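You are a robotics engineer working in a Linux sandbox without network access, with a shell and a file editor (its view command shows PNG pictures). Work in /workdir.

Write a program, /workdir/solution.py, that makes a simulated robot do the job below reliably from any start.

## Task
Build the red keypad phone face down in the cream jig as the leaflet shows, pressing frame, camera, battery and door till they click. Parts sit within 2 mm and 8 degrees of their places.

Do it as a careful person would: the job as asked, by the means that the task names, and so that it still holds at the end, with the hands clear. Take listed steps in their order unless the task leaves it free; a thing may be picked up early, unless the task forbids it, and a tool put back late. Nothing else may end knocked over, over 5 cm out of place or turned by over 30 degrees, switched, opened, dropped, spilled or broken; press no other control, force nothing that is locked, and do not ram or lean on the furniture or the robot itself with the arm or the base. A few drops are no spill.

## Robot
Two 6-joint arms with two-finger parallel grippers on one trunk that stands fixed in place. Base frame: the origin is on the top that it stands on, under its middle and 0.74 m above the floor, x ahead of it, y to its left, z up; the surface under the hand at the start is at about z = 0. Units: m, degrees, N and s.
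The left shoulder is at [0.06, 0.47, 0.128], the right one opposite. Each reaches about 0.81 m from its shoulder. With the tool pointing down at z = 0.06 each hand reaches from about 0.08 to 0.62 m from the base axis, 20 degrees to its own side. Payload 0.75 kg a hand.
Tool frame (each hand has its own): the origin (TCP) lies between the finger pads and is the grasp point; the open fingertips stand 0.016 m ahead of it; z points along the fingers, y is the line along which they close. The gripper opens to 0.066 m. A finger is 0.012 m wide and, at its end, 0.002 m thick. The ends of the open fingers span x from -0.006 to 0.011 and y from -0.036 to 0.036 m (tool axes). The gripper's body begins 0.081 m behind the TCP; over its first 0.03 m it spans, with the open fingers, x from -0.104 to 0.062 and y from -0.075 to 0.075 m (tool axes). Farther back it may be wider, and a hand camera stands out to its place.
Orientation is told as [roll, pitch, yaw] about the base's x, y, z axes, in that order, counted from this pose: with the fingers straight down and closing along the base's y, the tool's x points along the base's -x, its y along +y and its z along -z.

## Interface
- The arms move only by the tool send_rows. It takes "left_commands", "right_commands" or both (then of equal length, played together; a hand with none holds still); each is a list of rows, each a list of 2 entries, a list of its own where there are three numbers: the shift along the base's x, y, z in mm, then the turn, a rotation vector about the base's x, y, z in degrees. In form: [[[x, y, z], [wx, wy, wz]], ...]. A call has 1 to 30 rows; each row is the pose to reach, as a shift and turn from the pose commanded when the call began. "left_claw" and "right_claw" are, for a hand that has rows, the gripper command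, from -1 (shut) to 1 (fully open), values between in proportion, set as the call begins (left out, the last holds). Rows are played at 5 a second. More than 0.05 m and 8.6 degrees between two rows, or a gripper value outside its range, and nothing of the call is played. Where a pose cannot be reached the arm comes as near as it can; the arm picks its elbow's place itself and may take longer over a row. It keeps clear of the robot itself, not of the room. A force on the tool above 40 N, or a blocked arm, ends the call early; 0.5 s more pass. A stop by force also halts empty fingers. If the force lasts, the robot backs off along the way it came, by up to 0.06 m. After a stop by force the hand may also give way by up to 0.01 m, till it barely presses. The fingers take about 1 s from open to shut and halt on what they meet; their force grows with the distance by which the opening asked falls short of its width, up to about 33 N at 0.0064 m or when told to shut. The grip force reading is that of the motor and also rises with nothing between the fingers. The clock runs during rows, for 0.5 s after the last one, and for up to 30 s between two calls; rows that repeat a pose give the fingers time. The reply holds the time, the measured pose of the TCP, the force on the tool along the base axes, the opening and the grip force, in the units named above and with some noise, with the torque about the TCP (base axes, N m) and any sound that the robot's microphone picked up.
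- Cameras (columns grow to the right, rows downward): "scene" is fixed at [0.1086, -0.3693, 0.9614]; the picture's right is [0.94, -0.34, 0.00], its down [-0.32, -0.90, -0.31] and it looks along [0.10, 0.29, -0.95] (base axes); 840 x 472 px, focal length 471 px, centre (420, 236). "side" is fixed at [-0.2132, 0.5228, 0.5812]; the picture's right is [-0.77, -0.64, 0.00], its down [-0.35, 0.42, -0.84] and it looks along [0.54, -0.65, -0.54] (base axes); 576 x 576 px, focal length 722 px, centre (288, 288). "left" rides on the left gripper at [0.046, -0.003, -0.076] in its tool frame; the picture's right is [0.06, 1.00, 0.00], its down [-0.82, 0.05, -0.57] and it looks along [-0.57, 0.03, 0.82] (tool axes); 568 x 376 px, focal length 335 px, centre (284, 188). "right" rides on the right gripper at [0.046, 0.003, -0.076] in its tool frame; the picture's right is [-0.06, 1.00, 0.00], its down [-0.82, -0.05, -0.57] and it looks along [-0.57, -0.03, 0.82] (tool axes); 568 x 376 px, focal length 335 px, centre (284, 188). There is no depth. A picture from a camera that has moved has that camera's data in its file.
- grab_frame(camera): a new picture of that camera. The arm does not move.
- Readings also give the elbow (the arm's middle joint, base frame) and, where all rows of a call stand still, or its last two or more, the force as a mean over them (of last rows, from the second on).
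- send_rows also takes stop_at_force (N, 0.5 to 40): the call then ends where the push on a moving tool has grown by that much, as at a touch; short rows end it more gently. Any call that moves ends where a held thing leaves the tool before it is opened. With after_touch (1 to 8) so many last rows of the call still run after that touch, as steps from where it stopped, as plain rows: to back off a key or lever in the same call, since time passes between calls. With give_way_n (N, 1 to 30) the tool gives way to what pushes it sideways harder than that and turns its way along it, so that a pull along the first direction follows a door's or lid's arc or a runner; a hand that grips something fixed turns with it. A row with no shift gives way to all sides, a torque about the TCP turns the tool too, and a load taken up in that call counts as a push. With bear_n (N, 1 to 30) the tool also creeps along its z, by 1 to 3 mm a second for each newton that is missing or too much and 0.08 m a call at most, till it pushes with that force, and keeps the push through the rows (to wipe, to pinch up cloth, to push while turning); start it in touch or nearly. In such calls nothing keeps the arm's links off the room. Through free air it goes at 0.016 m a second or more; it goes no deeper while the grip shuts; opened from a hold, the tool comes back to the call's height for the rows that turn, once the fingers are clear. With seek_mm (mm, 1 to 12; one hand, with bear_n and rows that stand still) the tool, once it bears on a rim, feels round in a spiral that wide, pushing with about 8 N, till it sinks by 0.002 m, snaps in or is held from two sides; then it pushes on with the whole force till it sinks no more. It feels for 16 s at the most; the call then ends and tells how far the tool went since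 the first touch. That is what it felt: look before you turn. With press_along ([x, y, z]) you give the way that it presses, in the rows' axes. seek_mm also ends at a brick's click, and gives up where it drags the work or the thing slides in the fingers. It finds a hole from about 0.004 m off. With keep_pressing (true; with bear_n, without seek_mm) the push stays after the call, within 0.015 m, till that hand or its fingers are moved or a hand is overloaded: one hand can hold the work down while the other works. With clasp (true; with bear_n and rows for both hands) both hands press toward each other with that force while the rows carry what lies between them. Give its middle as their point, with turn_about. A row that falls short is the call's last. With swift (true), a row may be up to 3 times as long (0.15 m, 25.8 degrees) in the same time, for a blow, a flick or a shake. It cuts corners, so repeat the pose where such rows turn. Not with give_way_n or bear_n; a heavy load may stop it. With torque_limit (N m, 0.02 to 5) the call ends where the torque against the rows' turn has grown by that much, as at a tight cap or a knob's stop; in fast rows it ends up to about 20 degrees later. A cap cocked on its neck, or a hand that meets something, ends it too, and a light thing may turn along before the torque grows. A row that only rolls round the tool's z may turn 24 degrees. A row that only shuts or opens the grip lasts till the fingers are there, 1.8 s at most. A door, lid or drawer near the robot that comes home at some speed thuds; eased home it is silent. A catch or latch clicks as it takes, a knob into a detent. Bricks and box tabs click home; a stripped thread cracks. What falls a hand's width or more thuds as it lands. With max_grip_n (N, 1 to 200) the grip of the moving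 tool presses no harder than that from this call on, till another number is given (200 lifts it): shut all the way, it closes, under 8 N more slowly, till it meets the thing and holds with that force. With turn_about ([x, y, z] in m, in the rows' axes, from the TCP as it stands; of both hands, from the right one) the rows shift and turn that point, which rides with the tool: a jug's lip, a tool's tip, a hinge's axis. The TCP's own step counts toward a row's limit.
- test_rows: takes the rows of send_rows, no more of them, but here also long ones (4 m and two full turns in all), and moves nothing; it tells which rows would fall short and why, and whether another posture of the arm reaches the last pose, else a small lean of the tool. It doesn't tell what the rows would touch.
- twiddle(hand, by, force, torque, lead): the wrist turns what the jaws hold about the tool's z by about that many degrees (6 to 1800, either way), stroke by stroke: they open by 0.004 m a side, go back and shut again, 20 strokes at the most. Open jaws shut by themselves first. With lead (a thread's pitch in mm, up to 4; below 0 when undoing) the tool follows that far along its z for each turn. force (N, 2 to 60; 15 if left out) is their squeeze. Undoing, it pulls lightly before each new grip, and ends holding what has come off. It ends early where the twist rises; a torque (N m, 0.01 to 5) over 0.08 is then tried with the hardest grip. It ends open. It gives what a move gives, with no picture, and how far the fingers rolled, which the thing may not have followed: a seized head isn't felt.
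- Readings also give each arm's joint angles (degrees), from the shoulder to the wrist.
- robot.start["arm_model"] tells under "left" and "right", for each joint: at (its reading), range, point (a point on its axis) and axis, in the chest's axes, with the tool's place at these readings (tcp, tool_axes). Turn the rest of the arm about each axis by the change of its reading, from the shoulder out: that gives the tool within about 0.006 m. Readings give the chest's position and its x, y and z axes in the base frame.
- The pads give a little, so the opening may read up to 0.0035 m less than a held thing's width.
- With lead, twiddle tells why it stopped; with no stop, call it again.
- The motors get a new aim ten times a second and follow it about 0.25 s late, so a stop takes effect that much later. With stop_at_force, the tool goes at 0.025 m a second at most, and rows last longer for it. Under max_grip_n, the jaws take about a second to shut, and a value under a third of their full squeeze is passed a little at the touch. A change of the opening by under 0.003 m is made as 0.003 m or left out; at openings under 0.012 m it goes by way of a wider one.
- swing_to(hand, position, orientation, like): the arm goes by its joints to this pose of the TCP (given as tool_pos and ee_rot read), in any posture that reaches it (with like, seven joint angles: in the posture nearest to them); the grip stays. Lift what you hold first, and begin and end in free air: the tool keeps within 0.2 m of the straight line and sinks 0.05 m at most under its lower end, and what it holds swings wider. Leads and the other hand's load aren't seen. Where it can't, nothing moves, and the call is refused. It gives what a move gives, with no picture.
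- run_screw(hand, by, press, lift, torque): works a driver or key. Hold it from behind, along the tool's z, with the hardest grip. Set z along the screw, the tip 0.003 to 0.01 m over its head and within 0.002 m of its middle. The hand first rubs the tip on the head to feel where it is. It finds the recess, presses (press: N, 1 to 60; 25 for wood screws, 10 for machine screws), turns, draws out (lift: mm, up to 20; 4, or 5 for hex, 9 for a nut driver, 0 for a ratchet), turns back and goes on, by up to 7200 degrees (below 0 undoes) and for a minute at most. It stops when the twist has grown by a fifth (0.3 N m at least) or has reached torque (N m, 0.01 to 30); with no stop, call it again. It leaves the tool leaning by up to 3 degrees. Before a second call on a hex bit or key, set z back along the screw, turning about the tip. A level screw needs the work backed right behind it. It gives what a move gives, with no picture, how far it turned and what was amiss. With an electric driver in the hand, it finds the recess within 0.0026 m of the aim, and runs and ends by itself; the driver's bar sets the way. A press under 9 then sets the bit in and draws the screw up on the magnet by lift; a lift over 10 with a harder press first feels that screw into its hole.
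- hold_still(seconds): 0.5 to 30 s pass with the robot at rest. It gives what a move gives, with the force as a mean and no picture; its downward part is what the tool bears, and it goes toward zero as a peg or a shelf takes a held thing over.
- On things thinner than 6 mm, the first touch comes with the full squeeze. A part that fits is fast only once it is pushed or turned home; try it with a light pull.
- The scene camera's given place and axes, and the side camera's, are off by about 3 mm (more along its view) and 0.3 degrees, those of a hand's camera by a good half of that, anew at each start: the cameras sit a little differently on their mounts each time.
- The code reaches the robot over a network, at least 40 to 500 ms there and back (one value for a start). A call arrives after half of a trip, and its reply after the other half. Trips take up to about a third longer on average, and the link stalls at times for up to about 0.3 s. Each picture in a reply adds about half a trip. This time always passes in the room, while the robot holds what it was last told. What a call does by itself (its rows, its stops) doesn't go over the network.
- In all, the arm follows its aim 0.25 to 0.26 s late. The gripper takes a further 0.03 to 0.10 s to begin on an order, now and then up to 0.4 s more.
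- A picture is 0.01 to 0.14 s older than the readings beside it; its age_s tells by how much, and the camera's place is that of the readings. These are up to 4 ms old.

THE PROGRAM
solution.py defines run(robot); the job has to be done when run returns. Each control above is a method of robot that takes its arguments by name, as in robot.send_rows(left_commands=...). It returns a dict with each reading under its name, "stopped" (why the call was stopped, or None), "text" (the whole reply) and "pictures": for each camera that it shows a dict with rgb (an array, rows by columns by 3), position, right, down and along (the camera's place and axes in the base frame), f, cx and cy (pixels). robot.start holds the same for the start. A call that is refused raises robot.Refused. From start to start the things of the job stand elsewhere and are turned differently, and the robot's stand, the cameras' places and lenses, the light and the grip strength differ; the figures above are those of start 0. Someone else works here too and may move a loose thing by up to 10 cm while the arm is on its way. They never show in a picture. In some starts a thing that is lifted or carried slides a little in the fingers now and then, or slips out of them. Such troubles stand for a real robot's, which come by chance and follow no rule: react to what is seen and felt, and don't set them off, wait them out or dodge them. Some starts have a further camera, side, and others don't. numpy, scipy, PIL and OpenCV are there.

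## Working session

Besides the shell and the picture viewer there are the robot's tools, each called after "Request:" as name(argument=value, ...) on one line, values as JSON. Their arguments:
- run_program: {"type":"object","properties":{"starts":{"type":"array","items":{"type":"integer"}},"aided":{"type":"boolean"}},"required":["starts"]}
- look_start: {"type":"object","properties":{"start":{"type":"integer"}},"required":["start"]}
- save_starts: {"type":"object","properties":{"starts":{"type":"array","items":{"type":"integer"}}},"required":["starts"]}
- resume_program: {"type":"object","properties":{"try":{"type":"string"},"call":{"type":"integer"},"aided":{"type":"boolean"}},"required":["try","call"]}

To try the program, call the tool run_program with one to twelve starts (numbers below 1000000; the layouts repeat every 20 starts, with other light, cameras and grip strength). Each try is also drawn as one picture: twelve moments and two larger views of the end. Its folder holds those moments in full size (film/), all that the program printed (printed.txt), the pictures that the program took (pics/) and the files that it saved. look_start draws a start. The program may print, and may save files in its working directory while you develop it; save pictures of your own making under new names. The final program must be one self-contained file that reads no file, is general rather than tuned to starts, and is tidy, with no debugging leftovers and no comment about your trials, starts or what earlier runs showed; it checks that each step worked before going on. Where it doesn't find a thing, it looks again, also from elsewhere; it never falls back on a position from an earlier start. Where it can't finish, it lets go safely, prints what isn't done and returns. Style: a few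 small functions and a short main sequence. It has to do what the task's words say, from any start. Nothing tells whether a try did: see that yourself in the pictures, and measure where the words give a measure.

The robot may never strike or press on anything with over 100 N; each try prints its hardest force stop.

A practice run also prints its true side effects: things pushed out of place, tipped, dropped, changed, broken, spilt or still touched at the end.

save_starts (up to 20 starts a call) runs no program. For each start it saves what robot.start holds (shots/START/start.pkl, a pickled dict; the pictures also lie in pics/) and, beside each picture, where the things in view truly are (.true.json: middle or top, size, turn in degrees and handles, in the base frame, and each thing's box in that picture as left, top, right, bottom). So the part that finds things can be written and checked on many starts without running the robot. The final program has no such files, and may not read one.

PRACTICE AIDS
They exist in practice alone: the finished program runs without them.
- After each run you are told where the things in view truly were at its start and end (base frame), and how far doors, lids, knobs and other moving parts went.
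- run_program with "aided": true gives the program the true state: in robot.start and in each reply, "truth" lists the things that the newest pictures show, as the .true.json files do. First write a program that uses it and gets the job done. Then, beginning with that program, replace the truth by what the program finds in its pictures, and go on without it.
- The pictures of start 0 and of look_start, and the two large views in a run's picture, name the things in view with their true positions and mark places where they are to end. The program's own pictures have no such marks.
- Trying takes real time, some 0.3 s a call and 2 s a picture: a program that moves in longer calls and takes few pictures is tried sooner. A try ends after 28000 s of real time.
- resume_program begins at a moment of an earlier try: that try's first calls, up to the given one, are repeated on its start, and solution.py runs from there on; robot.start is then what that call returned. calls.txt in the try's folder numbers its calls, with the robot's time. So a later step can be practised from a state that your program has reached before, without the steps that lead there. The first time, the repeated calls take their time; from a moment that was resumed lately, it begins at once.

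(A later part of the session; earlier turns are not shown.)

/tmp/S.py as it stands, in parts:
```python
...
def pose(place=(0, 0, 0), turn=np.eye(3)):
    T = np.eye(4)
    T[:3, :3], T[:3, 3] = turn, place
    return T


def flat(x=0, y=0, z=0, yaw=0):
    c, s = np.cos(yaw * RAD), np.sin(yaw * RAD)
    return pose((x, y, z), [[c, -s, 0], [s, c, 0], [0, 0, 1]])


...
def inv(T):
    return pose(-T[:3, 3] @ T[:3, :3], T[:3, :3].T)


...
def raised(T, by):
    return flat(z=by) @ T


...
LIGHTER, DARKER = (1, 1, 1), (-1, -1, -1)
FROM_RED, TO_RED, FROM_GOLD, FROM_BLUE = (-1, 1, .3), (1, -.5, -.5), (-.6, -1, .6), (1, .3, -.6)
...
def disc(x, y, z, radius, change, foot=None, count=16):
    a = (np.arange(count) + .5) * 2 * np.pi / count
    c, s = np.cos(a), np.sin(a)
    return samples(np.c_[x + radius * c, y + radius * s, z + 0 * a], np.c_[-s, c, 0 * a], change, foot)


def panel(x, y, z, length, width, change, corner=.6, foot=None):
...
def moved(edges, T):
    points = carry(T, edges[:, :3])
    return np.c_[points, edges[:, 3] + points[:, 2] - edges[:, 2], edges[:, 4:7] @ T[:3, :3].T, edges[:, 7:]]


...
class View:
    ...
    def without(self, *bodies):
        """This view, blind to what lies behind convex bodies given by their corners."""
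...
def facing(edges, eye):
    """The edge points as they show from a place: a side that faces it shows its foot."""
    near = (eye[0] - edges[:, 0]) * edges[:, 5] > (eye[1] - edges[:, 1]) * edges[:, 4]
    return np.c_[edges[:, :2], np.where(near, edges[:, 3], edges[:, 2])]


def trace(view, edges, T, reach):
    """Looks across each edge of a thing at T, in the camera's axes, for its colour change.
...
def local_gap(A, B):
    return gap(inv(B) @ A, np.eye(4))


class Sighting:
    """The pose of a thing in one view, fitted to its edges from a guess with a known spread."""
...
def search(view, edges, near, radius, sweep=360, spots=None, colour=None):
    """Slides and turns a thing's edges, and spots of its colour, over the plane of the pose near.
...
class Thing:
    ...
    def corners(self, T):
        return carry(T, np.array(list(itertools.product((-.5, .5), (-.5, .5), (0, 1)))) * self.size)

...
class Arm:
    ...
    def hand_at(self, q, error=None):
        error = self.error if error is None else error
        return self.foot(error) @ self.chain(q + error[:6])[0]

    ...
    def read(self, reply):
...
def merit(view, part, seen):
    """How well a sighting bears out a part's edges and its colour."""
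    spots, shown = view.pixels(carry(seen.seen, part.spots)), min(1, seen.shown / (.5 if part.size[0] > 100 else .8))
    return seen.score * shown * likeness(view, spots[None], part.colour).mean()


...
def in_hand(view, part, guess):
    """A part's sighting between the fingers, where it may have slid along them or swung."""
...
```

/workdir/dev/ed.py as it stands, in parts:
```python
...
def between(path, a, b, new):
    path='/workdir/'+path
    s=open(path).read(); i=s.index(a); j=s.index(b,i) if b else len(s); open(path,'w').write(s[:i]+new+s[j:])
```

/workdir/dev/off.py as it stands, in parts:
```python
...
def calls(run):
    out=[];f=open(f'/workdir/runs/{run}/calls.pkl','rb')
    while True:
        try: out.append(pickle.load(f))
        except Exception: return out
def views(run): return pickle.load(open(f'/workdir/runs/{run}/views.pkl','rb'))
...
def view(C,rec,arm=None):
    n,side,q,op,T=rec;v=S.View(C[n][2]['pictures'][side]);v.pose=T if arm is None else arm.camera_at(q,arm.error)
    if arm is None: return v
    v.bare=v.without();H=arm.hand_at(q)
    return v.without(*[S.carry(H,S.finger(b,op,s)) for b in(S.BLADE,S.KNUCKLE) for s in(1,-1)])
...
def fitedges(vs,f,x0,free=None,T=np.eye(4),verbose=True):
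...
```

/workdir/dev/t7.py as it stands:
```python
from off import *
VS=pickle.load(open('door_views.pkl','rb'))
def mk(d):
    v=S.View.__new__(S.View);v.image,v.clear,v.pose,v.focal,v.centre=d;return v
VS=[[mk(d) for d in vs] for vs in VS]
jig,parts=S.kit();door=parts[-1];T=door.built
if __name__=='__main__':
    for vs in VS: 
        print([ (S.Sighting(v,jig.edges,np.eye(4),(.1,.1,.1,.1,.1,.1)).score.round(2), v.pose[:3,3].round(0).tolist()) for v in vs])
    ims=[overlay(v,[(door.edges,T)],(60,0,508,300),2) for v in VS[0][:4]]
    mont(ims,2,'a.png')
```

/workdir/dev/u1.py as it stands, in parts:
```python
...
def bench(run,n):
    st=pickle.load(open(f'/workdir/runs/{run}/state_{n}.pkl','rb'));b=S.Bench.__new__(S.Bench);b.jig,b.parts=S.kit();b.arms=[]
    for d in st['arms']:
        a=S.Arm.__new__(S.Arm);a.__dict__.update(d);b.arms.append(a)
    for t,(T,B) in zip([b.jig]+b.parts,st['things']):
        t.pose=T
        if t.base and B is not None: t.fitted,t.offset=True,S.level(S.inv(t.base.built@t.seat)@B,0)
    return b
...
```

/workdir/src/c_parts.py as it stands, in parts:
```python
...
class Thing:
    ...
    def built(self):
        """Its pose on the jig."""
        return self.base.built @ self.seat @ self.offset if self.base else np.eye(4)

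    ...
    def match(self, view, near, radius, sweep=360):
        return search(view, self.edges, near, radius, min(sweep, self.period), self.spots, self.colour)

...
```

View /workdir/dev/a.png

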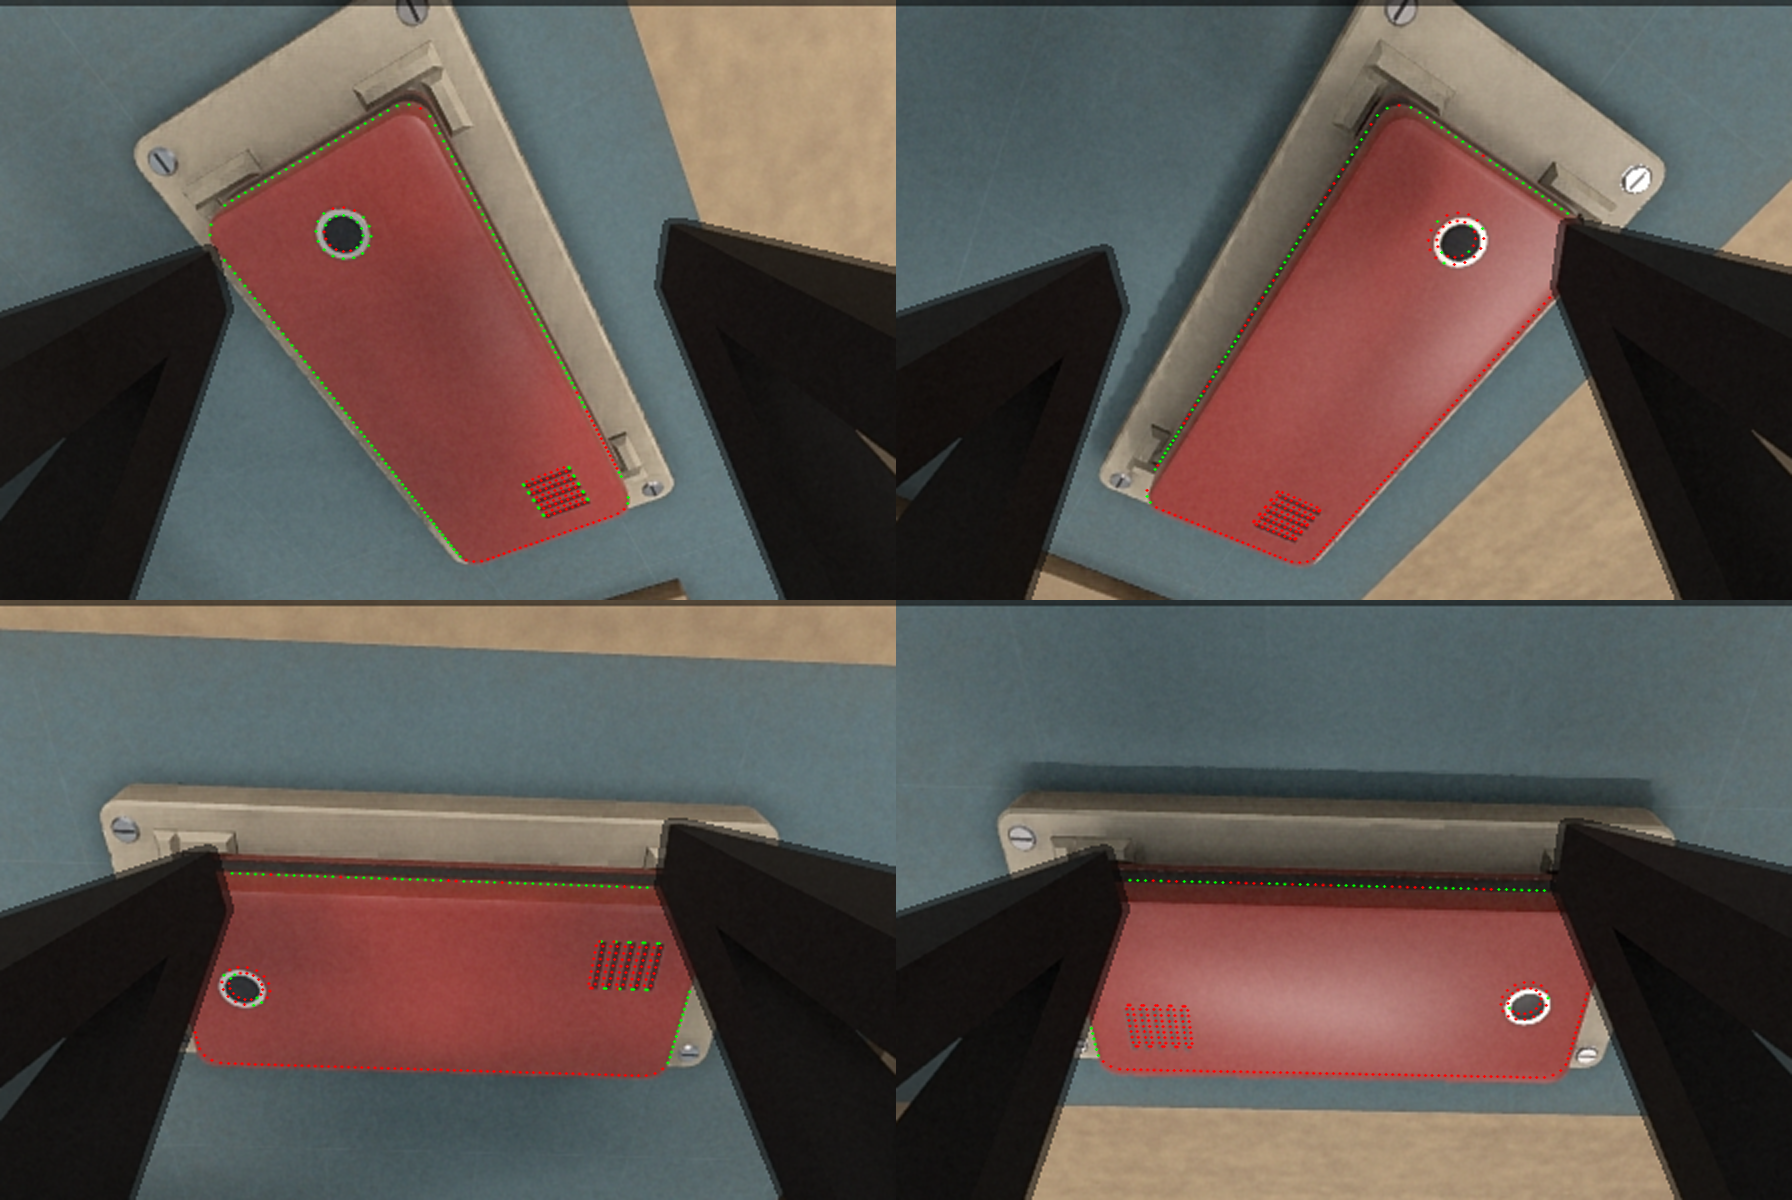

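```bash
cd /workdir/dev; cat > t8.py <<'E'
from t7 import *
import copy
# re-register each view on the jig, with the door masked
for vs in VS:
    for v in vs:
        w=v.without(door.corners(S.raised(T,.5)))
        j=S.Sighting(w,jig.edges,np.eye(4),(1.5,1.5,1,.3,.3,.5),(4,3,2,1.5,1.5));v.pose=S.inv(j.pose)@v.pose;v.sc=j.score
    print([round(float(v.sc),2) for v in vs])
for vs in VS:
    vs=[v for v in vs if v.sc>.8]
    print('outline x y z L W foot',end=' ');fitedges(vs,lambda x,y,z,L,W,f:S.panel(x,y,z,L,W,S.FROM_RED,5.5,f),(0,0,5.8,112,48,0),T=T)
    print('  fixed LW',end=' ');fitedges(vs,lambda x,y,z,L,W,f:S.panel(x,y,z,L,W,S.FROM_RED,5.5,f),(0,0,5.8,112,48,0),[0,1,2,5],T=T)
    print('  ring',end=' ');fitedges(vs,lambda x,y,z,r:S.disc(x,y,z,r,(0,-1,-1)),(42,0,7.5,5.2),T=T)
    print('  inner',end=' ');fitedges(vs,lambda x,y,z,r:S.disc(x,y,z,r,S.LIGHTER),(42,0,7.5,3.65),T=T)
    print('  slots',end=' ');fitedges(vs,lambda x,y,z,p,w,l:np.vstack([S.panel(p*(i-2)+x,y,z,w,l,S.TO_RED,.3) for i in range(5)]),(-39.64,-9,8,3.03,1.4,12),T=T)
E
python t8.py
```

```text
[0.97, 0.94, 0.98, 0.98, 0.91, 0.99, 0.95, 1.0, 0.98]
[0.99, 0.94, 0.99, 0.98, 0.93, 0.98, 0.94, 0.99, 0.99]
[0.98, 0.98, 0.98, 0.98, 1.0, 0.97, 0.96, 0.99, 0.97]
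[0.97, 0.97, 0.95, 0.96, 0.97, 0.99, 0.95, 1.0, 0.99]
outline x y z L W foot [  0.44  -0.45   7.66 110.98  47.    -0.17] in 0.87 med 0.20
  fixed LW [  0.38  -0.4    6.91 112.    48.     0.69] in 0.73 med 0.33
  ring [42.38 -0.44  8.38  4.97] in 1.00 med 0.17
  inner [42.35 -0.42  8.49  3.71] in 1.00 med 0.17
  slots [-39.98  -9.38   8.16   3.01   1.42  12.09] in 0.93 med 0.13
outline x y z L W foot [  0.44  -0.19   7.54 110.69  47.21  -0.66] in 0.78 med 0.27
  fixed LW [  0.31  -0.11   6.81 112.    48.    -0.07] in 0.68 med 0.36
  ring [42.36 -0.12  8.42  5.05] in 0.91 med 0.28
  inner [42.35 -0.12  8.46  3.59] in 0.92 med 0.32
  slots [-39.92  -8.98   8.13   3.01   1.46  11.97] in 0.84 med 0.20
outline x y z L W foot [ -0.4   -0.41   7.58 110.95  47.1   -0.16] in 0.87 med 0.17
  fixed LW [ -0.19  -0.36   6.86 112.    48.     0.79] in 0.75 med 0.34
  ring [41.58 -0.38  8.38  4.99] in 0.99 med 0.14
  inner [41.57 -0.35  8.43  3.68] in 1.00 med 0.15
  slots [-40.76  -9.32   8.11   3.     1.37  12.07] in 1.00 med 0.12
outline x y z L W foot [ -0.36  -0.51   7.4  111.02  47.43  -0.09] in 0.82 med 0.23
  fixed LW [ -0.22  -0.4    6.85 112.    48.     0.02] in 0.70 med 0.33
  ring [41.6  -0.51  8.34  5.04] in 0.97 med 0.20
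  inner [41.58 -0.46  8.35  3.61] in 0.96 med 0.21
  slots [-40.75  -9.22   8.04   3.     1.37  11.99] in 0.97 med 0.17
```

```bash
cd /workdir/dev; cat > t9.py <<'E'
from t7 import *
for vs in VS:
    for v in vs:
        w=v.without(door.corners(S.raised(T,.5)))
        j=S.Sighting(w,jig.edges,np.eye(4),(1.5,1.5,1,.3,.3,.5),(4,3,2,1.5,1.5));v.pose=S.inv(j.pose)@v.pose;v.sc=j.score
R=[]
feat=lambda:np.vstack([S.disc(42,0,8.4,5,(0,-1,-1)),S.disc(42,0,8.4,3.65,S.LIGHTER),*[S.panel(3*(i-2)-40.33,-8.9,8.1,1.4,12,S.TO_RED,.3) for i in range(5)]])
for vs in VS:
    x=fitedges(vs,lambda x,y,a:S.moved(feat(),S.flat(x,y,0,a)),(0,0,0),T=T)
    Td=T@S.flat(x[0],x[1],0,x[2]);E=S.panel(0,0,7,112,48,S.FROM_RED,2.9,0);E=E[(abs(E[:,0])<49)|(abs(E[:,1])<17)]
    for v in vs:
        Tc=S.inv(v.pose)@Td;d,J,sh,ok=S.trace(v,E,Tc,3);eye=S.inv(Tc)[:3,3];P=S.facing(E,eye)
        out=np.c_[E[:,5],-E[:,4],0*E[:,0]];per=np.sum(J[:,:3]*out,1)
        tan=np.sum((P-eye)*out,1)/(eye[2]-P[:,2])
        R+=[(t,dd/p,abs(o[0])>.5) for t,dd,p,o,k in zip(tan,d,per,out,ok) if k]
R=np.array(R)
for end in (0,1):
  for lo in np.arange(-1.2,1.6,.15):
    m=(R[:,0]>=lo)&(R[:,0]<lo+.15)&(R[:,2]==end)
    if m.sum()>8: print('end' if end else 'side','tan %.2f'%np.median(R[m,0]),m.sum(),'off %.2f'%np.median(R[m,1]),'iqr %.2f'%np.subtract(*np.percentile(R[m,1],[75,25])))
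E
python t9.py
```

```text
[ 0.33 -0.45  0.02] in 0.94 med 0.15
[ 0.4  -0.1  -0.03] in 0.87 med 0.25
[-0.43 -0.39  0.03] in 1.00 med 0.13
[-0.4  -0.42 -0.11] in 0.97 med 0.19
side tan -0.49 445 off -0.04 iqr 0.33
side tan -0.36 240 off -0.28 iqr 0.61
side tan -0.17 471 off -0.65 iqr 0.26
side tan -0.05 703 off -0.35 iqr 0.78
side tan 0.02 240 off -0.12 iqr 0.08
side tan 0.37 719 off -0.20 iqr 0.14
side tan 0.56 575 off -0.15 iqr 0.12
side tan 0.61 114 off -0.16 iqr 0.14
side tan 0.90 180 off 0.16 iqr 0.17
side tan 0.94 517 off 0.08 iqr 0.21
end tan -0.61 20 off 0.21 iqr 0.08
end tan -0.56 60 off 0.04 iqr 0.32
end tan -0.17 100 off -0.57 iqr 0.10
end tan -0.14 137 off -0.60 iqr 0.21
end tan 0.18 127 off -0.26 iqr 0.14
end tan 0.44 19 off -0.13 iqr 0.16
end tan 0.54 233 off -0.23 iqr 0.15
end tan 0.63 80 off -0.28 iqr 0.20
end tan 1.05 20 off 0.13 iqr 0.08
end tan 1.09 220 off -0.00 iqr 0.18
```

```bash
cd /workdir/dev; cat ed.py t3.py u1.py t5.py| head -90; for r in 31 39 33 22; do awk '/FIT.*keypad battery|FIT.* battery$/{f=1} f' ../runs/044_start$r/printed.txt | grep -v "settle\|  rec \|tri " | cut -c1-220 | head -14; done
```

```text
def sub(path, old, new, count=1):
    path='/workdir/'+path
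    s=open(path).read(); assert old in s, (path, old); open(path,'w').write(s.replace(old,new,count))
def between(path, a, b, new):
    path='/workdir/'+path
    s=open(path).read(); i=s.index(a); j=s.index(b,i) if b else len(s); open(path,'w').write(s[:i]+new+s[j:])
# t3.py part RUN... : the hand's way over the seat (estimated), with the truth of part and housing
from u1 import *
NM={'display':'display module','keymat':'rubber keymat','circuit board':'keypad circuit board','camera':'camera module','SIM card':'sim card','battery':'keypad battery'}
name=sys.argv[1]
for run in sys.argv[2:]:
    C=calls(run);V={r[0]:r for r in views(run)};L=open(f'/workdir/runs/{run}/printed.txt').read().split('\n')
    fits=[(i,int(m.group(1)),m.group(2)) for i,l in enumerate(L) if (m:=re.match(r'FIT #(\d+) t\d+ (.*)',l))]
    b=bench(run,fits[0][1]);k=[p.name for p in b.parts].index(name)
    if len(fits)<k: continue
    b=bench(run,fits[k-1][1]);p=b.parts[k];aims=[]
    for l in L[fits[k-1][0]:]:
        if l.startswith('   aim'):
            v=[np.array(x.split(),float) for x in re.findall(r'\[([-\d. e+]+)\]',l)];aims.append((int(re.search(r'#(\d+)',l).group(1)),v[0],v[1]))
        if l.startswith(' inspect') and aims: end=int(re.search(r'#(\d+)',l).group(1));break
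    n0,h,on=aims[0];rec=V[n0];arm=[a for a in b.arms if a.side==rec[1]][0]
    held=S.pose(h[:3],Rotation.from_euler('xyz',h[3:],degrees=True).as_matrix());seat=arm.hand_at(rec[2])@held@S.inv(S.nudge(on))
    print('==',run,arm.side)
    for n in range(n0,min(end,n0+int(40))):
        nm,kw,r=C[n];T={t['name']:t for t in r['truth']}
        if nm=='grab_frame': print(n,'   seen',[a[2] for a in aims if a[0]==n]);continue
        arm.read(r);f=lambda k:(np.array(T[k]['centre'])*1000).round().astype(int).tolist() if k in T else None
        print(n,S.local_gap(arm.hand@held,seat).round(1),'op %.0f'%arm.opening,'part',f(NM.get(name,name)),'frame',f('middle frame'),'spk',f('loudspeaker'),'mot',f('vibration motor'),'SNAP' if 'snap' in r['text'] else '')
        if arm.opening>p.size[1]+2: break
from off import *
import sys,re,time
def bench(run,n):
    st=pickle.load(open(f'/workdir/runs/{run}/state_{n}.pkl','rb'));b=S.Bench.__new__(S.Bench);b.jig,b.parts=S.kit();b.arms=[]
    for d in st['arms']:
        a=S.Arm.__new__(S.Arm);a.__dict__.update(d);b.arms.append(a)
    for t,(T,B) in zip([b.jig]+b.parts,st['things']):
        t.pose=T
        if t.base and B is not None: t.fitted,t.offset=True,S.level(S.inv(t.base.built@t.seat)@B,0)
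    return b
if __name__=='__main__':
  for run in sys.argv[1:]:
    C=calls(run);V={r[0]:r for r in views(run)};last=None;b=None
    for l in open(f'/workdir/runs/{run}/printed.txt'):
        v=[np.array(x.split(),float) for x in re.findall(r'\[([-\d. e+]+)\]',l)]
        if l.startswith('FIT'): b=bench(run,int(re.search(r'#(\d+)',l).group(1)));out=''
        if b is None: continue
        if l.startswith('   aim'):
            n=int(re.search(r'#(\d+)',l).group(1));p=next(p for p in b.parts if not p.fitted);rec=V[n];arm=b.busy=[a for a in b.arms if a.side==rec[1]][0]
            vw=view(C,rec,arm);H=arm.hand_at(rec[2]);held=S.pose(v[0][:3],Rotation.from_euler('xyz',v[0][3:],degrees=True).as_matrix())
            t0=time.time();seat=b.seat(vw.without(p.corners(H@held)),p);t1=time.time()-t0
            last='%-16s old %s new %s housing %s %.1fs'%(p.name,v[1][[0,1,5]],S.local_gap(H@held,seat)[[0,1,5]],p6(b.parts[0].offset)[[0,1,5]],t1)
        if l.startswith(' inspect') and last: print(run,last,'landed',v[0]);last=None
# per placing: lowest height while held, and the phone's shift (from the 'base' estimate) before/after
import subprocess,sys,re
name=sys.argv[1]
src=open('t3.py').read().replace("'frame',f('middle frame'),'spk',f('loudspeaker'),'mot',f('vibration motor')","'h',f('front housing'),'b',f('keypad circuit board'),'d',f('display module'),'k',f('rubber keymat')")
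exec(src)
FIT #538 t943 battery
 inspect #541 miss 0.13 0.86 0.86 [ 0.13  0.1  -0.  ] true [272.   0.  21.  25. -91.   0.]
RECHECK #541 vibration motor
 inspect #544 miss 0.32 0.62 0.62 [ 0.29 -0.32 -0.  ] true [250.   0.  21.  26. -91.   0.]
RECHECK #544 loudspeaker
 located #548 battery door right [ 349.77 -108.53    0.9   135.1 ] true [ 352. -101.    0.    8.  136.    0.]
 picked #558 width 47.1 force 13.1 hold [  0.03   0.    -1.45   0.     0.05 180.  ]
   aim #560 1.00 hold [  0.19  -0.06  -1.22   0.23   0.05 179.86] on seat [-0.51  0.26 17.78  0.27 -0.1   0.14] base [ 0.59 -0.42 -0.01] true [260. -41.  39.  47. -90.   0.]
   aim #564 1.00 hold [  0.19  -0.06  -1.22   0.25   0.06 179.86] on seat [ 0.2  -0.06  6.73  0.05 -0.08  0.12] base [ 0.59 -0.42 -0.01] true [260. -42.  28.  36. -90.   0.]
 inspect #568 miss 2.50 0.79 0.99 [-2.5   0.09  0.1 ] true [260. -40.  23.  31. -90.   0.]
   drag [-0.11 -2.5 ] 8 [ 0.04 -3.51 -0.12]
   ! #585 send_rows None ['heard: snap']
 press #587 height -0.60 F 16
 inspect #589 miss 1.64 1.00 1.00 [-1.64 -0.03 -0.07] true [260. -40.  21.  29. -90.   0.]
FIT #547 t861 battery
 inspect #550 miss 0.24 0.58 0.58 [ 0.24 -0.24  0.  ] true [272.  50.  21.  25. -90.   0.]
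RECHECK #550 vibration motor
 inspect #553 miss 0.30 0.58 0.58 [0.3 0.3 0. ] true [251.  50.  21.  26. -90.   0.]
RECHECK #553 loudspeaker
 located #557 battery door right [ 366.94  -39.96    1.04 -129.24] true [ 362.  -40.    0.    8. -129.    0.]
 picked #568 width 47.2 force 13.3 hold [ -1.13   0.    -1.82   0.    -6.14 180.  ]
   aim #570 0.99 hold [ -0.89  -0.02  -2.03   0.34  -5.69 179.83] on seat [-1.67 -1.44 18.45  0.45  0.57 -0.01] base [ 0.6  -0.34 -0.06] true [258.  10.  39.  48. -90.   0.]
   aim #577 0.99 hold [ -0.8   -0.05  -2.05   0.44  -5.77 179.84] on seat [-0.26 -0.09  6.96  0.2  -0.19  0.16] base [ 0.6  -0.34 -0.06] true [260.   8.  28.  36. -90.   0.]
 inspect #582 miss 2.54 1.00 1.00 [-2.54  0.09  0.16] true [260.  10.  23.  31. -90.   0.]
   drag [-0.1  -2.54] 11 [ 0.76 -4.1   0.34]
   ! #601 send_rows None ['heard: snap']
 press #603 height 1.09 F 12
 inspect #605 miss 1.77 1.00 1.00 [-1.77  0.18 -0.02] true [260.  10.  21.  29. -90.   0.]
FIT #572 t906 battery
 inspect #575 miss 0.19 0.72 0.72 [0.19 0.12 0.  ] true [272.  50.  21.  25. -91.   0.]
RECHECK #575 vibration motor
 inspect #578 miss 0.38 0.60 0.60 [ 0.38 -0.37 -0.  ] true [250.  50.  21.  26. -90.   0.]
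RECHECK #578 loudspeaker
 located #584 battery door left [430.13 -12.1    1.13 -87.83] true [426. -10.   0.   8. -88.   0.]
 picked #607 width 47.3 force 12.0 hold [-0.25  0.   -1.28  0.   14.9   0.  ]
   aim #609 0.91 hold [ 0.24  0.06 -1.53  0.3  15.38  0.29] on seat [-0.54 -2.26 17.33  0.22  0.6  -0.09] base [ 0.58 -0.42  0.14] true [257.  13.  38.  47. -90.   0.]
   aim #624 0.89 hold [ 0.33  0.07 -1.49  0.39 15.16  0.31] on seat [-0.32 -0.33  7.27 -0.08 -0.    0.31] base [ 0.58 -0.42  0.14] true [259.  12.  28.  37. -90.   0.]
   aim #627 0.89 hold [ 0.32  0.08 -1.47  0.35 15.17  0.31] on seat [-0.03  0.24  7.58  0.13 -0.13 -0.08] base [ 0.58 -0.42  0.14] true [260.  12.  28.  37. -90.   0.]
 inspect #632 miss 1.14 0.97 0.97 [-1.14  0.2  -0.04] true [260.  12.  23.  31. -90.   0.]
 press #647 height 0.99 F 28
 inspect #649 miss 2.44 0.73 0.96 [-2.44  0.21  0.37] true [260.  13.  21.  29. -90.   0.]
   drag [-0.21 -2.44] 11 [-0.32 -1.23 -0.07]
FIT #697 t1238 battery
 inspect #700 miss 0.31 0.89 0.89 [-0.31  0.07  0.  ] true [272.  51.  21.  25. -90.   0.]
RECHECK #700 vibration motor
 inspect #703 miss 0.17 0.60 0.60 [ 0.   -0.17  0.  ] true [251.  51.  21.  26. -90.   0.]
RECHECK #703 loudspeaker
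 located #709 battery door left [368.87   9.14   1.52  80.83] true [367.  13.   0.   8.  82.   0.]
 picked #720 width 47.4 force 12.7 hold [ 0.54  0.   -2.04  0.    0.01  0.  ]
   aim #722 0.87 hold [ 1.4   0.04 -2.54  0.01  0.19 -0.01] on seat [ 0.21 -1.17 16.96  0.13  0.21 -0.06] base [ 0.26 -0.34 -0.04] true [258.  11.  38.  46. -90.   0.]
   aim #731 0.89 hold [ 1.43  0.05 -2.57  0.05  0.19 -0.01] on seat [ 0.25  0.2   7.13  0.1  -0.21  0.25] base [ 0.26 -0.34 -0.04] true [260.  11.  28.  37. -90.   0.]
   aim #735 0.87 hold [ 1.4   0.05 -2.55  0.02  0.16 -0.02] on seat [ 0.18  0.01  7.56  0.11 -0.14 -0.15] base [ 0.26 -0.34 -0.04] true [260.  11.  28.  37. -90.   0.]
 inspect #739 miss 1.34 0.98 0.98 [ 1.34  0.01 -0.07] true [260.  10.  23.  31. -90.   0.]
   ! #749 send_rows None ['heard: snap']
 press #751 height 0.49 F 12
 inspect #753 miss 0.66 0.98 0.98 [ 0.66 -0.11 -0.04] true [260.  10.  21.  29. -90.   0.]
```

```bash
cd /workdir/dev; python - <<'E'
from ed import *
between('src/c_parts.py','    door = Thing(','    for part, post','''    door = Thing("battery door", (112, 48, 8), (.48, .21, .19), [
        panel(0, 0, 7.25, 111.45, 47.45, FROM_RED, 5.5, -.3), disc(42, 0, 8.4, 5, (0, -1, -1)),
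        disc(42, 0, 8.4, 3.65, LIGHTER), *(panel(3 * i - 46.33, -8.9, 8.1, 1.4, 12, TO_RED, .3) for i in range(5))])
''')
E
cat > v1.py <<'E'
# re-evaluate aims and inspects of a part offline
from u1 import *
name=sys.argv[1]
for run in sys.argv[2:]:
    C=calls(run);V={r[0]:r for r in views(run)};L=open(f'/workdir/runs/{run}/printed.txt').read().split('\n')
    fits=[(i,int(m.group(1)),m.group(2)) for i,l in enumerate(L) if (m:=re.match(r'FIT #(\d+) t\d+ (.*)',l))]
    b=bench(run,fits[0][1]);k=[p.name for p in b.parts].index(name)
    if len(fits)<k: continue
    b=bench(run,fits[k-1][1]);p=b.parts[k];print('==',run);click=0;go=False
    for l in L[fits[k-1][0]:fits[k][0] if len(fits)>k else None]:
        v=[np.array(x.split(),float) for x in re.findall(r'\[([-\d. e+]+)\]',l)];go|=l.startswith(' picked');click|='snap' in l
        if not go or not l.startswith(('   aim',' inspect')): continue
        n=int(re.search(r'#(\d+)',l).group(1));rec=V[n];arm=b.busy=[a for a in b.arms if a.side==rec[1]][0];vw=view(C,rec,arm);H=arm.hand_at(rec[2])
        if l.startswith('   aim'):
            held=S.pose(v[0][:3],Rotation.from_euler('xyz',v[0][3:],degrees=True).as_matrix());s=S.in_hand(vw,p,H@held)
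            seat=b.seat(vw.without(p.corners(s.pose)),p);print(' aim old',v[1],'new',S.local_gap(s.pose,seat),'%.2f'%s.score,l[l.index('true'):])
        else:
            seat=arm.jig@p.base.built@p.seat;seat=b.seat(vw.without(p.corners(seat)),p);due=S.raised(seat,0 if click else p.click)
            s=max((S.Sighting(vw,p.edges,T,(2,2,.5,1.5,1.5,4),(6,4,3,2,1.5)) for T in (due,p.match(vw,due,8,16)[1])),key=lambda s:S.merit(vw,p,s))
            print(' ins old',v[0],'new',S.local_gap(s.pose,seat),'%.2f'%s.score,'CLICKED'*click,l[l.index('true'):])
E
python v1.py "battery door" 044_start31 044_start39 044_start33 044_start22 | head -60
```

```text
== 044_start31
 aim old [-0.51  0.26 17.78  0.27 -0.1   0.14] new [ 0.37  0.18 17.35  0.31 -0.08  0.17] 1.00 true [260. -41.  39.  47. -90.   0.]
 aim old [ 0.2  -0.06  6.73  0.05 -0.08  0.12] new [ 1.08 -0.14  6.28  0.06 -0.05  0.15] 1.00 true [260. -42.  28.  36. -90.   0.]
 ins old [-2.5   0.09  0.1 ] new [-1.4   0.01  1.13 -0.08 -0.27  0.11] 0.99  true [260. -40.  23.  31. -90.   0.]
 ins old [-1.64 -0.03 -0.07] new [-0.53 -0.11 -0.17  0.17 -0.17 -0.05] 1.00 CLICKED true [260. -40.  21.  29. -90.   0.]
== 044_start39
 aim old [-1.67 -1.44 18.45  0.45  0.57 -0.01] new [-0.93 -1.44 17.91  0.41  0.54  0.03] 1.00 true [258.  10.  39.  48. -90.   0.]
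 aim old [-0.26 -0.09  6.96  0.2  -0.19  0.16] new [ 0.52 -0.1   6.45  0.14 -0.23  0.21] 0.99 true [260.   8.  28.  36. -90.   0.]
 ins old [-2.54  0.09  0.16] new [-1.51  0.07  0.79  0.28 -0.06  0.2 ] 1.00  true [260.  10.  23.  31. -90.   0.]
 ins old [-1.77  0.18 -0.02] new [-0.72  0.18 -0.32 -0.02 -0.34  0.03] 1.00 CLICKED true [260.  10.  21.  29. -90.   0.]
== 044_start33
 aim old [-0.54 -2.26 17.33  0.22  0.6  -0.09] new [-2.81 -2.29 16.88  0.31  0.13 -0.06] 0.99 true [257.  13.  38.  47. -90.   0.]
 aim old [-0.32 -0.33  7.27 -0.08 -0.    0.31] new [-2.57 -0.41  6.76 -0.12 -0.45  0.3 ] 0.98 true [259.  12.  28.  37. -90.   0.]
 aim old [-0.03  0.24  7.58  0.13 -0.13 -0.08] new [-2.27  0.18  7.05  0.13 -0.58 -0.09] 0.98 true [260.  12.  28.  37. -90.   0.]
 ins old [-1.14  0.2  -0.04] new [-2.35  0.13  1.47 -0.23 -0.42 -0.05] 0.97  true [260.  12.  23.  31. -90.   0.]
 ins old [-2.44  0.21  0.37] new [-3.64  0.14  0.   -0.25  0.19  0.36] 0.96  true [260.  13.  21.  29. -90.   0.]
 ins old [-3.17 -0.13  0.31] new [-4.43 -0.19 -0.05 -0.19  0.18  0.31] 0.96  true [259.  14.  21.  29. -90.   0.]
 ins old [-3.36 -0.11  0.26] new [-4.6  -0.17 -0.11 -0.19  0.12  0.26] 0.96  true [259.  14.  21.  29. -90.   0.]
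 ins old [-2.29 -0.47  0.14] new [-3.47 -0.5  -0.13  0.19  0.14  0.13] 0.93  true [259.  13.  21.  30. -90.   0.]
 ins old [-2.03 -0.26  0.11] new [-3.27 -0.28 -0.19  0.24 -0.03  0.12] 0.93  true [259.  13.  21.  30. -90.   0.]
 ins old [-2.28 -0.47  0.12] new [-3.42 -0.48 -0.05  0.17  0.1   0.1 ] 0.93  true [259.  13.  21.  29. -90.   0.]
 aim old [ 0.4  -1.7  16.01  0.13  0.39 -0.2 ] new [-1.03 -1.74 15.63  0.15  0.09 -0.22] 0.96 true [258.  11.  37.  46. -90.   0.]
 aim old [ 0.17 -0.21  7.25  0.07  0.15  0.19] new [-1.31 -0.27  6.88  0.06 -0.19  0.18] 0.97 true [259.  11.  28.  36. -90.   0.]
 ins old [-0.61 -0.23  0.19] new [-1.77 -0.29  1.03 -0.31 -1.03  0.17] 0.95  true [259.  11.  21.  32. -90.   1.]
 ins old [-0.76 -0.27  0.22] new [-1.99 -0.36  0.94 -0.03 -1.24  0.2 ] 1.00  true [259.  12.  21.  32. -90.   1.]
 ins old [-1.12 -0.34  0.12] new [-2.14 -0.38  1.05 -0.08 -1.23  0.13] 0.97  true [259.  12.  21.  32. -90.   1.]
 ins old [-2.83 -0.28  0.14] new [-3.98 -0.33 -0.06 -0.12  0.17  0.13] 0.96  true [259.  13.  21.  29. -90.   0.]
 ins old [-2.68 -0.32  0.04] new [-3.87 -0.41 -0.07 -0.3   0.1   0.03] 0.99  true [259.  13.  21.  29. -90.   0.]
 ins old [-2.67 -0.39  0.14] new [-3.84 -0.43 -0.08 -0.01  0.14  0.13] 0.96  true [259.  13.  21.  29. -90.   0.]
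 ins old [-2.6  -0.37  0.12] new [-3.81 -0.44 -0.15 -0.27  0.21  0.12] 0.96  true [259.  13.  21.  29. -90.   0.]
 aim old [ 3.43 -0.11 22.81 -0.18 -0.06 -0.32] new [ 2.18 -0.2  22.42 -0.27 -0.24 -0.35] 0.95 true [259.   7.  44.  52. -90.   0.]
 aim old [ 0.18 -0.2   6.41  0.15  0.02 -0.12] new [-1.14 -0.25  6.01  0.18 -0.23 -0.13] 0.96 true [259.  11.  27.  36. -90.   0.]
 ins old [ 0.28 -0.17 -0.07] new [-0.97 -0.23  1.16 -0.08  0.18 -0.08] 0.97  true [259.  11.  23.  31. -90.   0.]
 ins old [ 0.25 -0.01 -0.07] new [-0.92 -0.06 -0.15 -0.15  0.08 -0.08] 0.95 CLICKED true [260.  10.  21.  29. -90.   0.]
== 044_start22
 aim old [ 0.21 -1.17 16.96  0.13  0.21 -0.06] new [-1.27 -1.22 16.62  0.1  -0.15 -0.13] 0.98 true [258.  11.  38.  46. -90.   0.]
 aim old [ 0.25  0.2   7.13  0.1  -0.21  0.25] new [-1.15  0.14  6.78  0.09 -0.55  0.17] 0.98 true [260.  11.  28.  37. -90.   0.]
 aim old [ 0.18  0.01  7.56  0.11 -0.14 -0.15] new [-1.17 -0.04  7.21  0.09 -0.45 -0.24] 0.98 true [260.  11.  28.  37. -90.   0.]
 ins old [ 1.34  0.01 -0.07] new [ 0.22 -0.05  1.04 -0.16  0.14 -0.14] 0.98  true [260.  10.  23.  31. -90.   0.]
 ins old [ 0.66 -0.11 -0.04] new [-0.46 -0.17 -0.22 -0.12  0.15 -0.11] 0.97 CLICKED true [260.  10.  21.  29. -90.   0.]
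```

```bash
cd /workdir/dev; cat r2.py; python t3.py "battery door" 044_start31 044_start39 044_start22 | cut -c1-150 | head -50; for p in "middle frame" battery; do python v1.py "$p" 044_start31 044_start39 044_start33 044_start22 | cut -c1-150| head -40; done
```

```text
import re,glob,sys,collections,numpy as np
np.set_printoptions(precision=2,suppress=True,linewidth=200)
D=collections.defaultdict(list)
for f in sorted(sum((glob.glob(f'/workdir/runs/{p}*/printed.txt') for p in sys.argv[1:]),[])):
    part=aim=None
    for l in open(f):
        v=[np.array(x.split(),float) for x in re.findall(r'\[([-\d. e+]+)\]',l)]
        if l.startswith(' located'): part=re.match(r' located #\d+ (.*?) (left|right)',l).group(1); loc=v; aim=None
        if l.startswith('   aim'): aim=v
        if l.startswith(' inspect') and aim is not None:
            D[part].append((f.split('/')[3],aim[0][[0,2,4]],aim[1][:3],v[0],v[1][-1] if len(v)>1 else 0,loc[0][2]-loc[1][2] if len(loc)>1 else np.nan)); aim=None
for p,R in D.items():
    a=np.array([r[2] for r in R]);o=np.array([r[3] for r in R])
    print('%-16s n%d'%(p,len(R)),'x',' '.join('%5.2f'%x for x in o[:,0]),'| y',' '.join('%5.2f'%x for x in o[:,1]))
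for r in D['microphone']: print(r[0],'hold',r[1],'aim',r[2],'insp',r[3],'tilt',r[4],'dz %.2f'%r[5])
== 044_start31 right
560    seen [array([-0.51,  0.26, 17.78,  0.27, -0.1 ,  0.14])]
561 [-2.2  0.  11.5  0.1  0.2  0.5] op 47 part [260, -40, 37] frame [260, -40, 20] spk [250, 0, 24] mot [272, 0, 23] 
562 [-0.5  0.1 10.   0.1 -0.   0.2] op 47 part [260, -41, 35] frame [260, -40, 20] spk [250, 0, 24] mot [272, 0, 23] 
563 [ 0.3 -0.1  6.7  0.  -0.1  0.1] op 47 part [260, -42, 32] frame [260, -40, 20] spk [250, 0, 24] mot [272, 0, 23] 
564    seen [array([ 0.2 , -0.06,  6.73,  0.05, -0.08,  0.12])]
565 [ 0.8 -0.4  7.  -0.1 -0.3  0.1] op 53 part [260, -40, 27] frame [260, -40, 20] spk [250, 1, 24] mot [272, 1, 23] 
== 044_start39 right
570    seen [array([-1.67, -1.44, 18.45,  0.45,  0.57, -0.01])]
571 [ 0.6 -0.5 11.4  0.  -0.1  0.4] op 47 part [259, 7, 37] frame [260, 10, 20] spk [251, 50, 24] mot [272, 50, 23] 
572 [-0.5  0.1  8.9  0.1 -0.  -0.1] op 47 part [260, 9, 34] frame [260, 10, 20] spk [251, 50, 24] mot [272, 50, 23] 
573 [-1.3  0.4  7.9  0.2  0.1  0. ] op 47 part [260, 9, 33] frame [260, 10, 20] spk [251, 50, 24] mot [272, 50, 23] 
574 [-1.2  0.2  7.9  0.1  0.1  0. ] op 47 part [260, 9, 33] frame [260, 10, 20] spk [251, 50, 24] mot [272, 50, 23] 
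575 [-1.2  0.7  7.2  0.3  0.2  0.3] op 47 part [260, 9, 32] frame [260, 10, 20] spk [251, 50, 24] mot [272, 50, 23] 
576 [ 0.1  0.   7.   0.1 -0.2  0.1] op 47 part [260, 8, 32] frame [260, 10, 20] spk [251, 50, 24] mot [272, 50, 23] 
577    seen [array([-0.26, -0.09,  6.96,  0.2 , -0.19,  0.16])]
578 [-0.4 -0.3  7.1  0.  -0.   0.1] op 53 part [260, 10, 27] frame [260, 10, 20] spk [251, 51, 24] mot [272, 51, 23] 
== 044_start22 left
722    seen [array([ 0.21, -1.17, 16.96,  0.13,  0.21, -0.06])]
723 [ 1.3 -2.  11.3  0.1 -0.2 -0.4] op 47 part [258, 10, 37] frame [260, 10, 20] spk [251, 51, 24] mot [272, 51, 23] 
724 [ 0.3  0.8 10.7  0.1 -0.2 -0.1] op 47 part [261, 11, 36] frame [260, 10, 20] spk [251, 51, 24] mot [272, 51, 23] 
725 [ 0.5 -0.5  6.2  0.  -0.2  0.1] op 47 part [260, 11, 32] frame [260, 10, 20] spk [251, 51, 24] mot [272, 51, 23] 
726 [-0.4 -0.5  8.6  0.  -0.1 -0.1] op 47 part [259, 12, 34] frame [260, 10, 20] spk [251, 51, 24] mot [272, 51, 23] 
727 [ 0.2 -0.2  6.7  0.1 -0.1 -0.1] op 47 part [260, 11, 32] frame [260, 10, 20] spk [251, 51, 24] mot [272, 51, 23] 
728 [ 0.1 -0.2  6.8  0.  -0.1 -0.1] op 47 part [260, 11, 32] frame [260, 10, 20] spk [251, 51, 24] mot [272, 51, 23] 
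729 [-0.7  0.3  7.  -0.   0.  -0.1] op 47 part [260, 12, 32] frame [260, 10, 20] spk [251, 51, 24] mot [272, 51, 23] 
730 [ 0.2 -0.2  7.1  0.  -0.1  0. ] op 47 part [260, 11, 32] frame [260, 10, 20] spk [251, 51, 24] mot [272, 51, 23] 
731    seen [array([ 0.25,  0.2 ,  7.13,  0.1 , -0.21,  0.25])]
732 [-0.7 -0.1  7.3  0.1  0.1 -0. ] op 47 part [260, 12, 32] frame [260, 10, 20] spk [251, 51, 24] mot [272, 51, 23] 
733 [ 0.2 -0.1  7.4  0.1 -0.1  0.1] op 47 part [260, 11, 33] frame [260, 10, 20] spk [251, 51, 24] mot [272, 51, 23] 
734 [ 0.2 -0.3  7.5  0.1 -0.1 -0.3] op 47 part [260, 11, 33] frame [260, 10, 20] spk [251, 51, 24] mot [272, 51, 23] 
735    seen [array([ 0.18,  0.01,  7.56,  0.11, -0.14, -0.15])]
736 [ 0.3 -0.4  7.7  0.  -0.1 -0.3] op 53 part [260, 10, 27] frame [260, 10, 20] spk [251, 51, 24] mot [272, 51, 23] 
== 044_start31
 aim old [ 2.29 -0.96 13.44 -0.17 -0.45 -0.25] new [ 2.29 -0.96 13.43 -0.15 -0.45 -0.25] 0.98 true [259. -43.  28.  38. -90.   0.]
 aim old [-0.75  0.1   7.3   0.1   0.08 -0.16] new [-0.75  0.1   7.29  0.1   0.08 -0.16] 0.97 true [260. -40.  22.  32. -90.   0.]
 aim old [ 0.03 -0.01  7.46  0.03 -0.07 -0.08] new [ 0.02 -0.01  7.46  0.03 -0.07 -0.08] 0.96 true [260. -40.  23.  32. -90.   0.]
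 ins old [-0.32 -0.08 -0.08] new [-0.32 -0.08  1.48  0.01 -0.21 -0.08] 0.97  true [260. -40.  17.  26. -90.   0.]
 ins old [ 0.15 -0.08 -0.04] new [ 0.15 -0.08  0.32  0.07 -0.22 -0.04] 0.94 CLICKED true [260. -40.  16.  25. -90.   0.]
== 044_start39
 aim old [ 1.64  0.46 15.19  0.18  0.16  0.06] new [ 1.64  0.46 15.2   0.22  0.17  0.06] 1.00 true [260.   8.  31.  40. -90.   0.]
 aim old [-0.36 -0.12  7.78  0.26  0.29 -0.08] new [-0.36 -0.12  7.78  0.28  0.29 -0.08] 0.99 true [260.  10.  23.  32. -90.   0.]
 ins old [-0.24 -0.27 -0.1 ] new [-0.24 -0.27  1.26 -0.13  0.44 -0.1 ] 1.00  true [260.  10.  17.  26. -90.   0.]
 ins old [-0.09 -0.02 -0.05] new [-0.09 -0.02  0.15 -0.24  0.41 -0.05] 0.96 CLICKED true [260.  10.  16.  25. -90.   0.]
== 044_start33
 aim old [-0.24 -0.83 18.12 -0.06 -0.58 -0.07] new [-0.21 -0.83 18.17 -0.09 -0.61 -0.08] 0.99 true [259.  10.  33.  43. -90.   0.]
 aim old [ 0.74  0.1   5.65 -0.08 -0.26  0.04] new [ 0.74  0.1   5.65 -0.09 -0.26  0.04] 1.00 true [260.   9.  21.  30. -90.   0.]
 aim old [-0.12  0.12  7.53 -0.11 -0.31  0.1 ] new [-0.12  0.12  7.52 -0.1  -0.31  0.11] 0.99 true [260.  10.  23.  32. -90.   0.]
 ins old [0.02 0.06 0.12] new [ 0.02  0.06  1.42 -0.14 -0.26  0.12] 0.99  true [260.  10.  17.  26. -90.   0.]
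 ins old [0.23 0.19 0.13] new [ 0.23  0.19  0.21 -0.19 -0.26  0.13] 0.99 CLICKED true [260.  10.  16.  25. -90.   0.]
== 044_start22
 aim old [ 1.05  0.5  12.95 -0.21  0.05  0.1 ] new [ 1.05  0.5  12.96 -0.2   0.06  0.1 ] 0.99 true [260.   9.  28.  38. -90.   0.]
 aim old [-1.25  0.64  7.51 -0.    0.51  0.03] new [-1.25  0.64  7.52  0.01  0.51  0.03] 0.99 true [260.  11.  23.  32. -90.   0.]
 aim old [-0.04  0.08  6.89 -0.05  0.37  0.04] new [-0.04  0.08  6.89 -0.05  0.37  0.03] 0.99 true [260.  10.  22.  31. -90.   0.]
 ins old [-0.14  0.05  0.03] new [-0.14  0.05  1.57 -0.14  0.23  0.03] 0.99  true [260.  10.  17.  26. -90.   0.]
 ins old [-0.24 -0.12  0.07] new [-0.24 -0.12  0.37 -0.23  0.22  0.07] 0.99 CLICKED true [260.  10.  16.  25. -90.   0.]
== 044_start31
 aim old [ 0.72 -3.18 16.75  0.07 -0.07 -0.01] new [ 0.73 -3.17 16.75  0.09 -0.08 -0.02] 0.93 true [256. -41.  39.  45. -90.   0.]
 aim old [ 0.62  0.14  7.22 -0.25 -0.24  0.23] new [ 0.63  0.13  7.24 -0.23 -0.27  0.22] 0.91 true [260. -41.  30.  35. -90.   1.]
 aim old [-0.05  0.    7.54 -0.15 -0.14  0.18] new [-0.05  0.    7.54 -0.14 -0.14  0.18] 0.91 true [260. -40.  30.  36. -90.   0.]
 ins old [-0.39  0.    0.15] new [-0.39  0.    1.01 -0.2  -0.15  0.15] 0.91  true [260. -40.  24.  29. -90.   0.]
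 ins old [-0.36 -0.02  0.16] new [-0.36 -0.02 -0.1  -0.16 -0.25  0.16] 0.93 CLICKED true [260. -40.  23.  28. -90.   0.]
== 044_start39
 aim old [-0.13 -0.84 14.82  0.09 -0.26  0.53] new [-0.13 -0.84 14.83  0.18 -0.27  0.52] 0.88 true [259.  10.  37.  43. -90.   0.]
 aim old [-0.06 -0.27  7.93  0.04 -0.34 -0.01] new [-0.07 -0.27  7.92  0.04 -0.33 -0.01] 0.90 true [259.  10.  30.  36. -90.   0.]
 ins old [-0.42 -0.23 -0.08] new [-0.42 -0.23  1.31 -0.09 -0.16 -0.08] 1.00  true [259.  10.  24.  29. -90.   0.]
 ins old [-0.27  0.02 -0.13] new [-0.27  0.02  0.25  0.   -0.17 -0.13] 1.00 CLICKED true [260.  10.  23.  28. -90.   0.]
== 044_start33
 aim old [ 0.83 -0.33 13.53  0.01 -0.49  0.2 ] new [ 0.86 -0.33 13.6   0.13 -0.57  0.18] 0.90 true [259.   9.  36.  41. -90.   1.]
 aim old [-0.15 -0.14  7.72  0.1   0.    0.02] new [-0.15 -0.14  7.72  0.14  0.01  0.02] 0.90 true [259.  10.  30.  36. -90.   0.]
 ins old [-0.42 -0.16  0.04] new [-0.42 -0.16  1.14 -0.02  0.06  0.04] 0.91  true [259.  10.  24.  29. -90.   0.]
 ins old [-0.3  -0.01 -0.2 ] new [-0.3  -0.01  0.04 -0.19 -0.13 -0.2 ] 1.00 CLICKED true [260.  10.  23.  28. -90.   0.]
== 044_start22
 aim old [-1.65 -0.59 18.03  0.31  0.05  0.39] new [-1.64 -0.59 18.06  0.37  0.02  0.39] 0.91 true [259.  12.  41.  46. -90.   0.]
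 aim old [ 0.25  0.22  7.88  0.05 -0.2  -0.02] new [ 0.25  0.22  7.9   0.06 -0.22 -0.02] 0.91 true [260.  10.  30.  36. -90.   0.]
 ins old [-0.2   0.19  0.03] new [-0.2   0.19  1.05 -0.24 -0.13  0.03] 0.91  true [260.  10.  24.  29. -90.   0.]
 ins old [-0.34  0.01 -0.01] new [-0.34  0.01 -0.07 -0.07 -0.33 -0.01] 0.92 CLICKED true [260.  10.  23.  28. -90.   0.]
```

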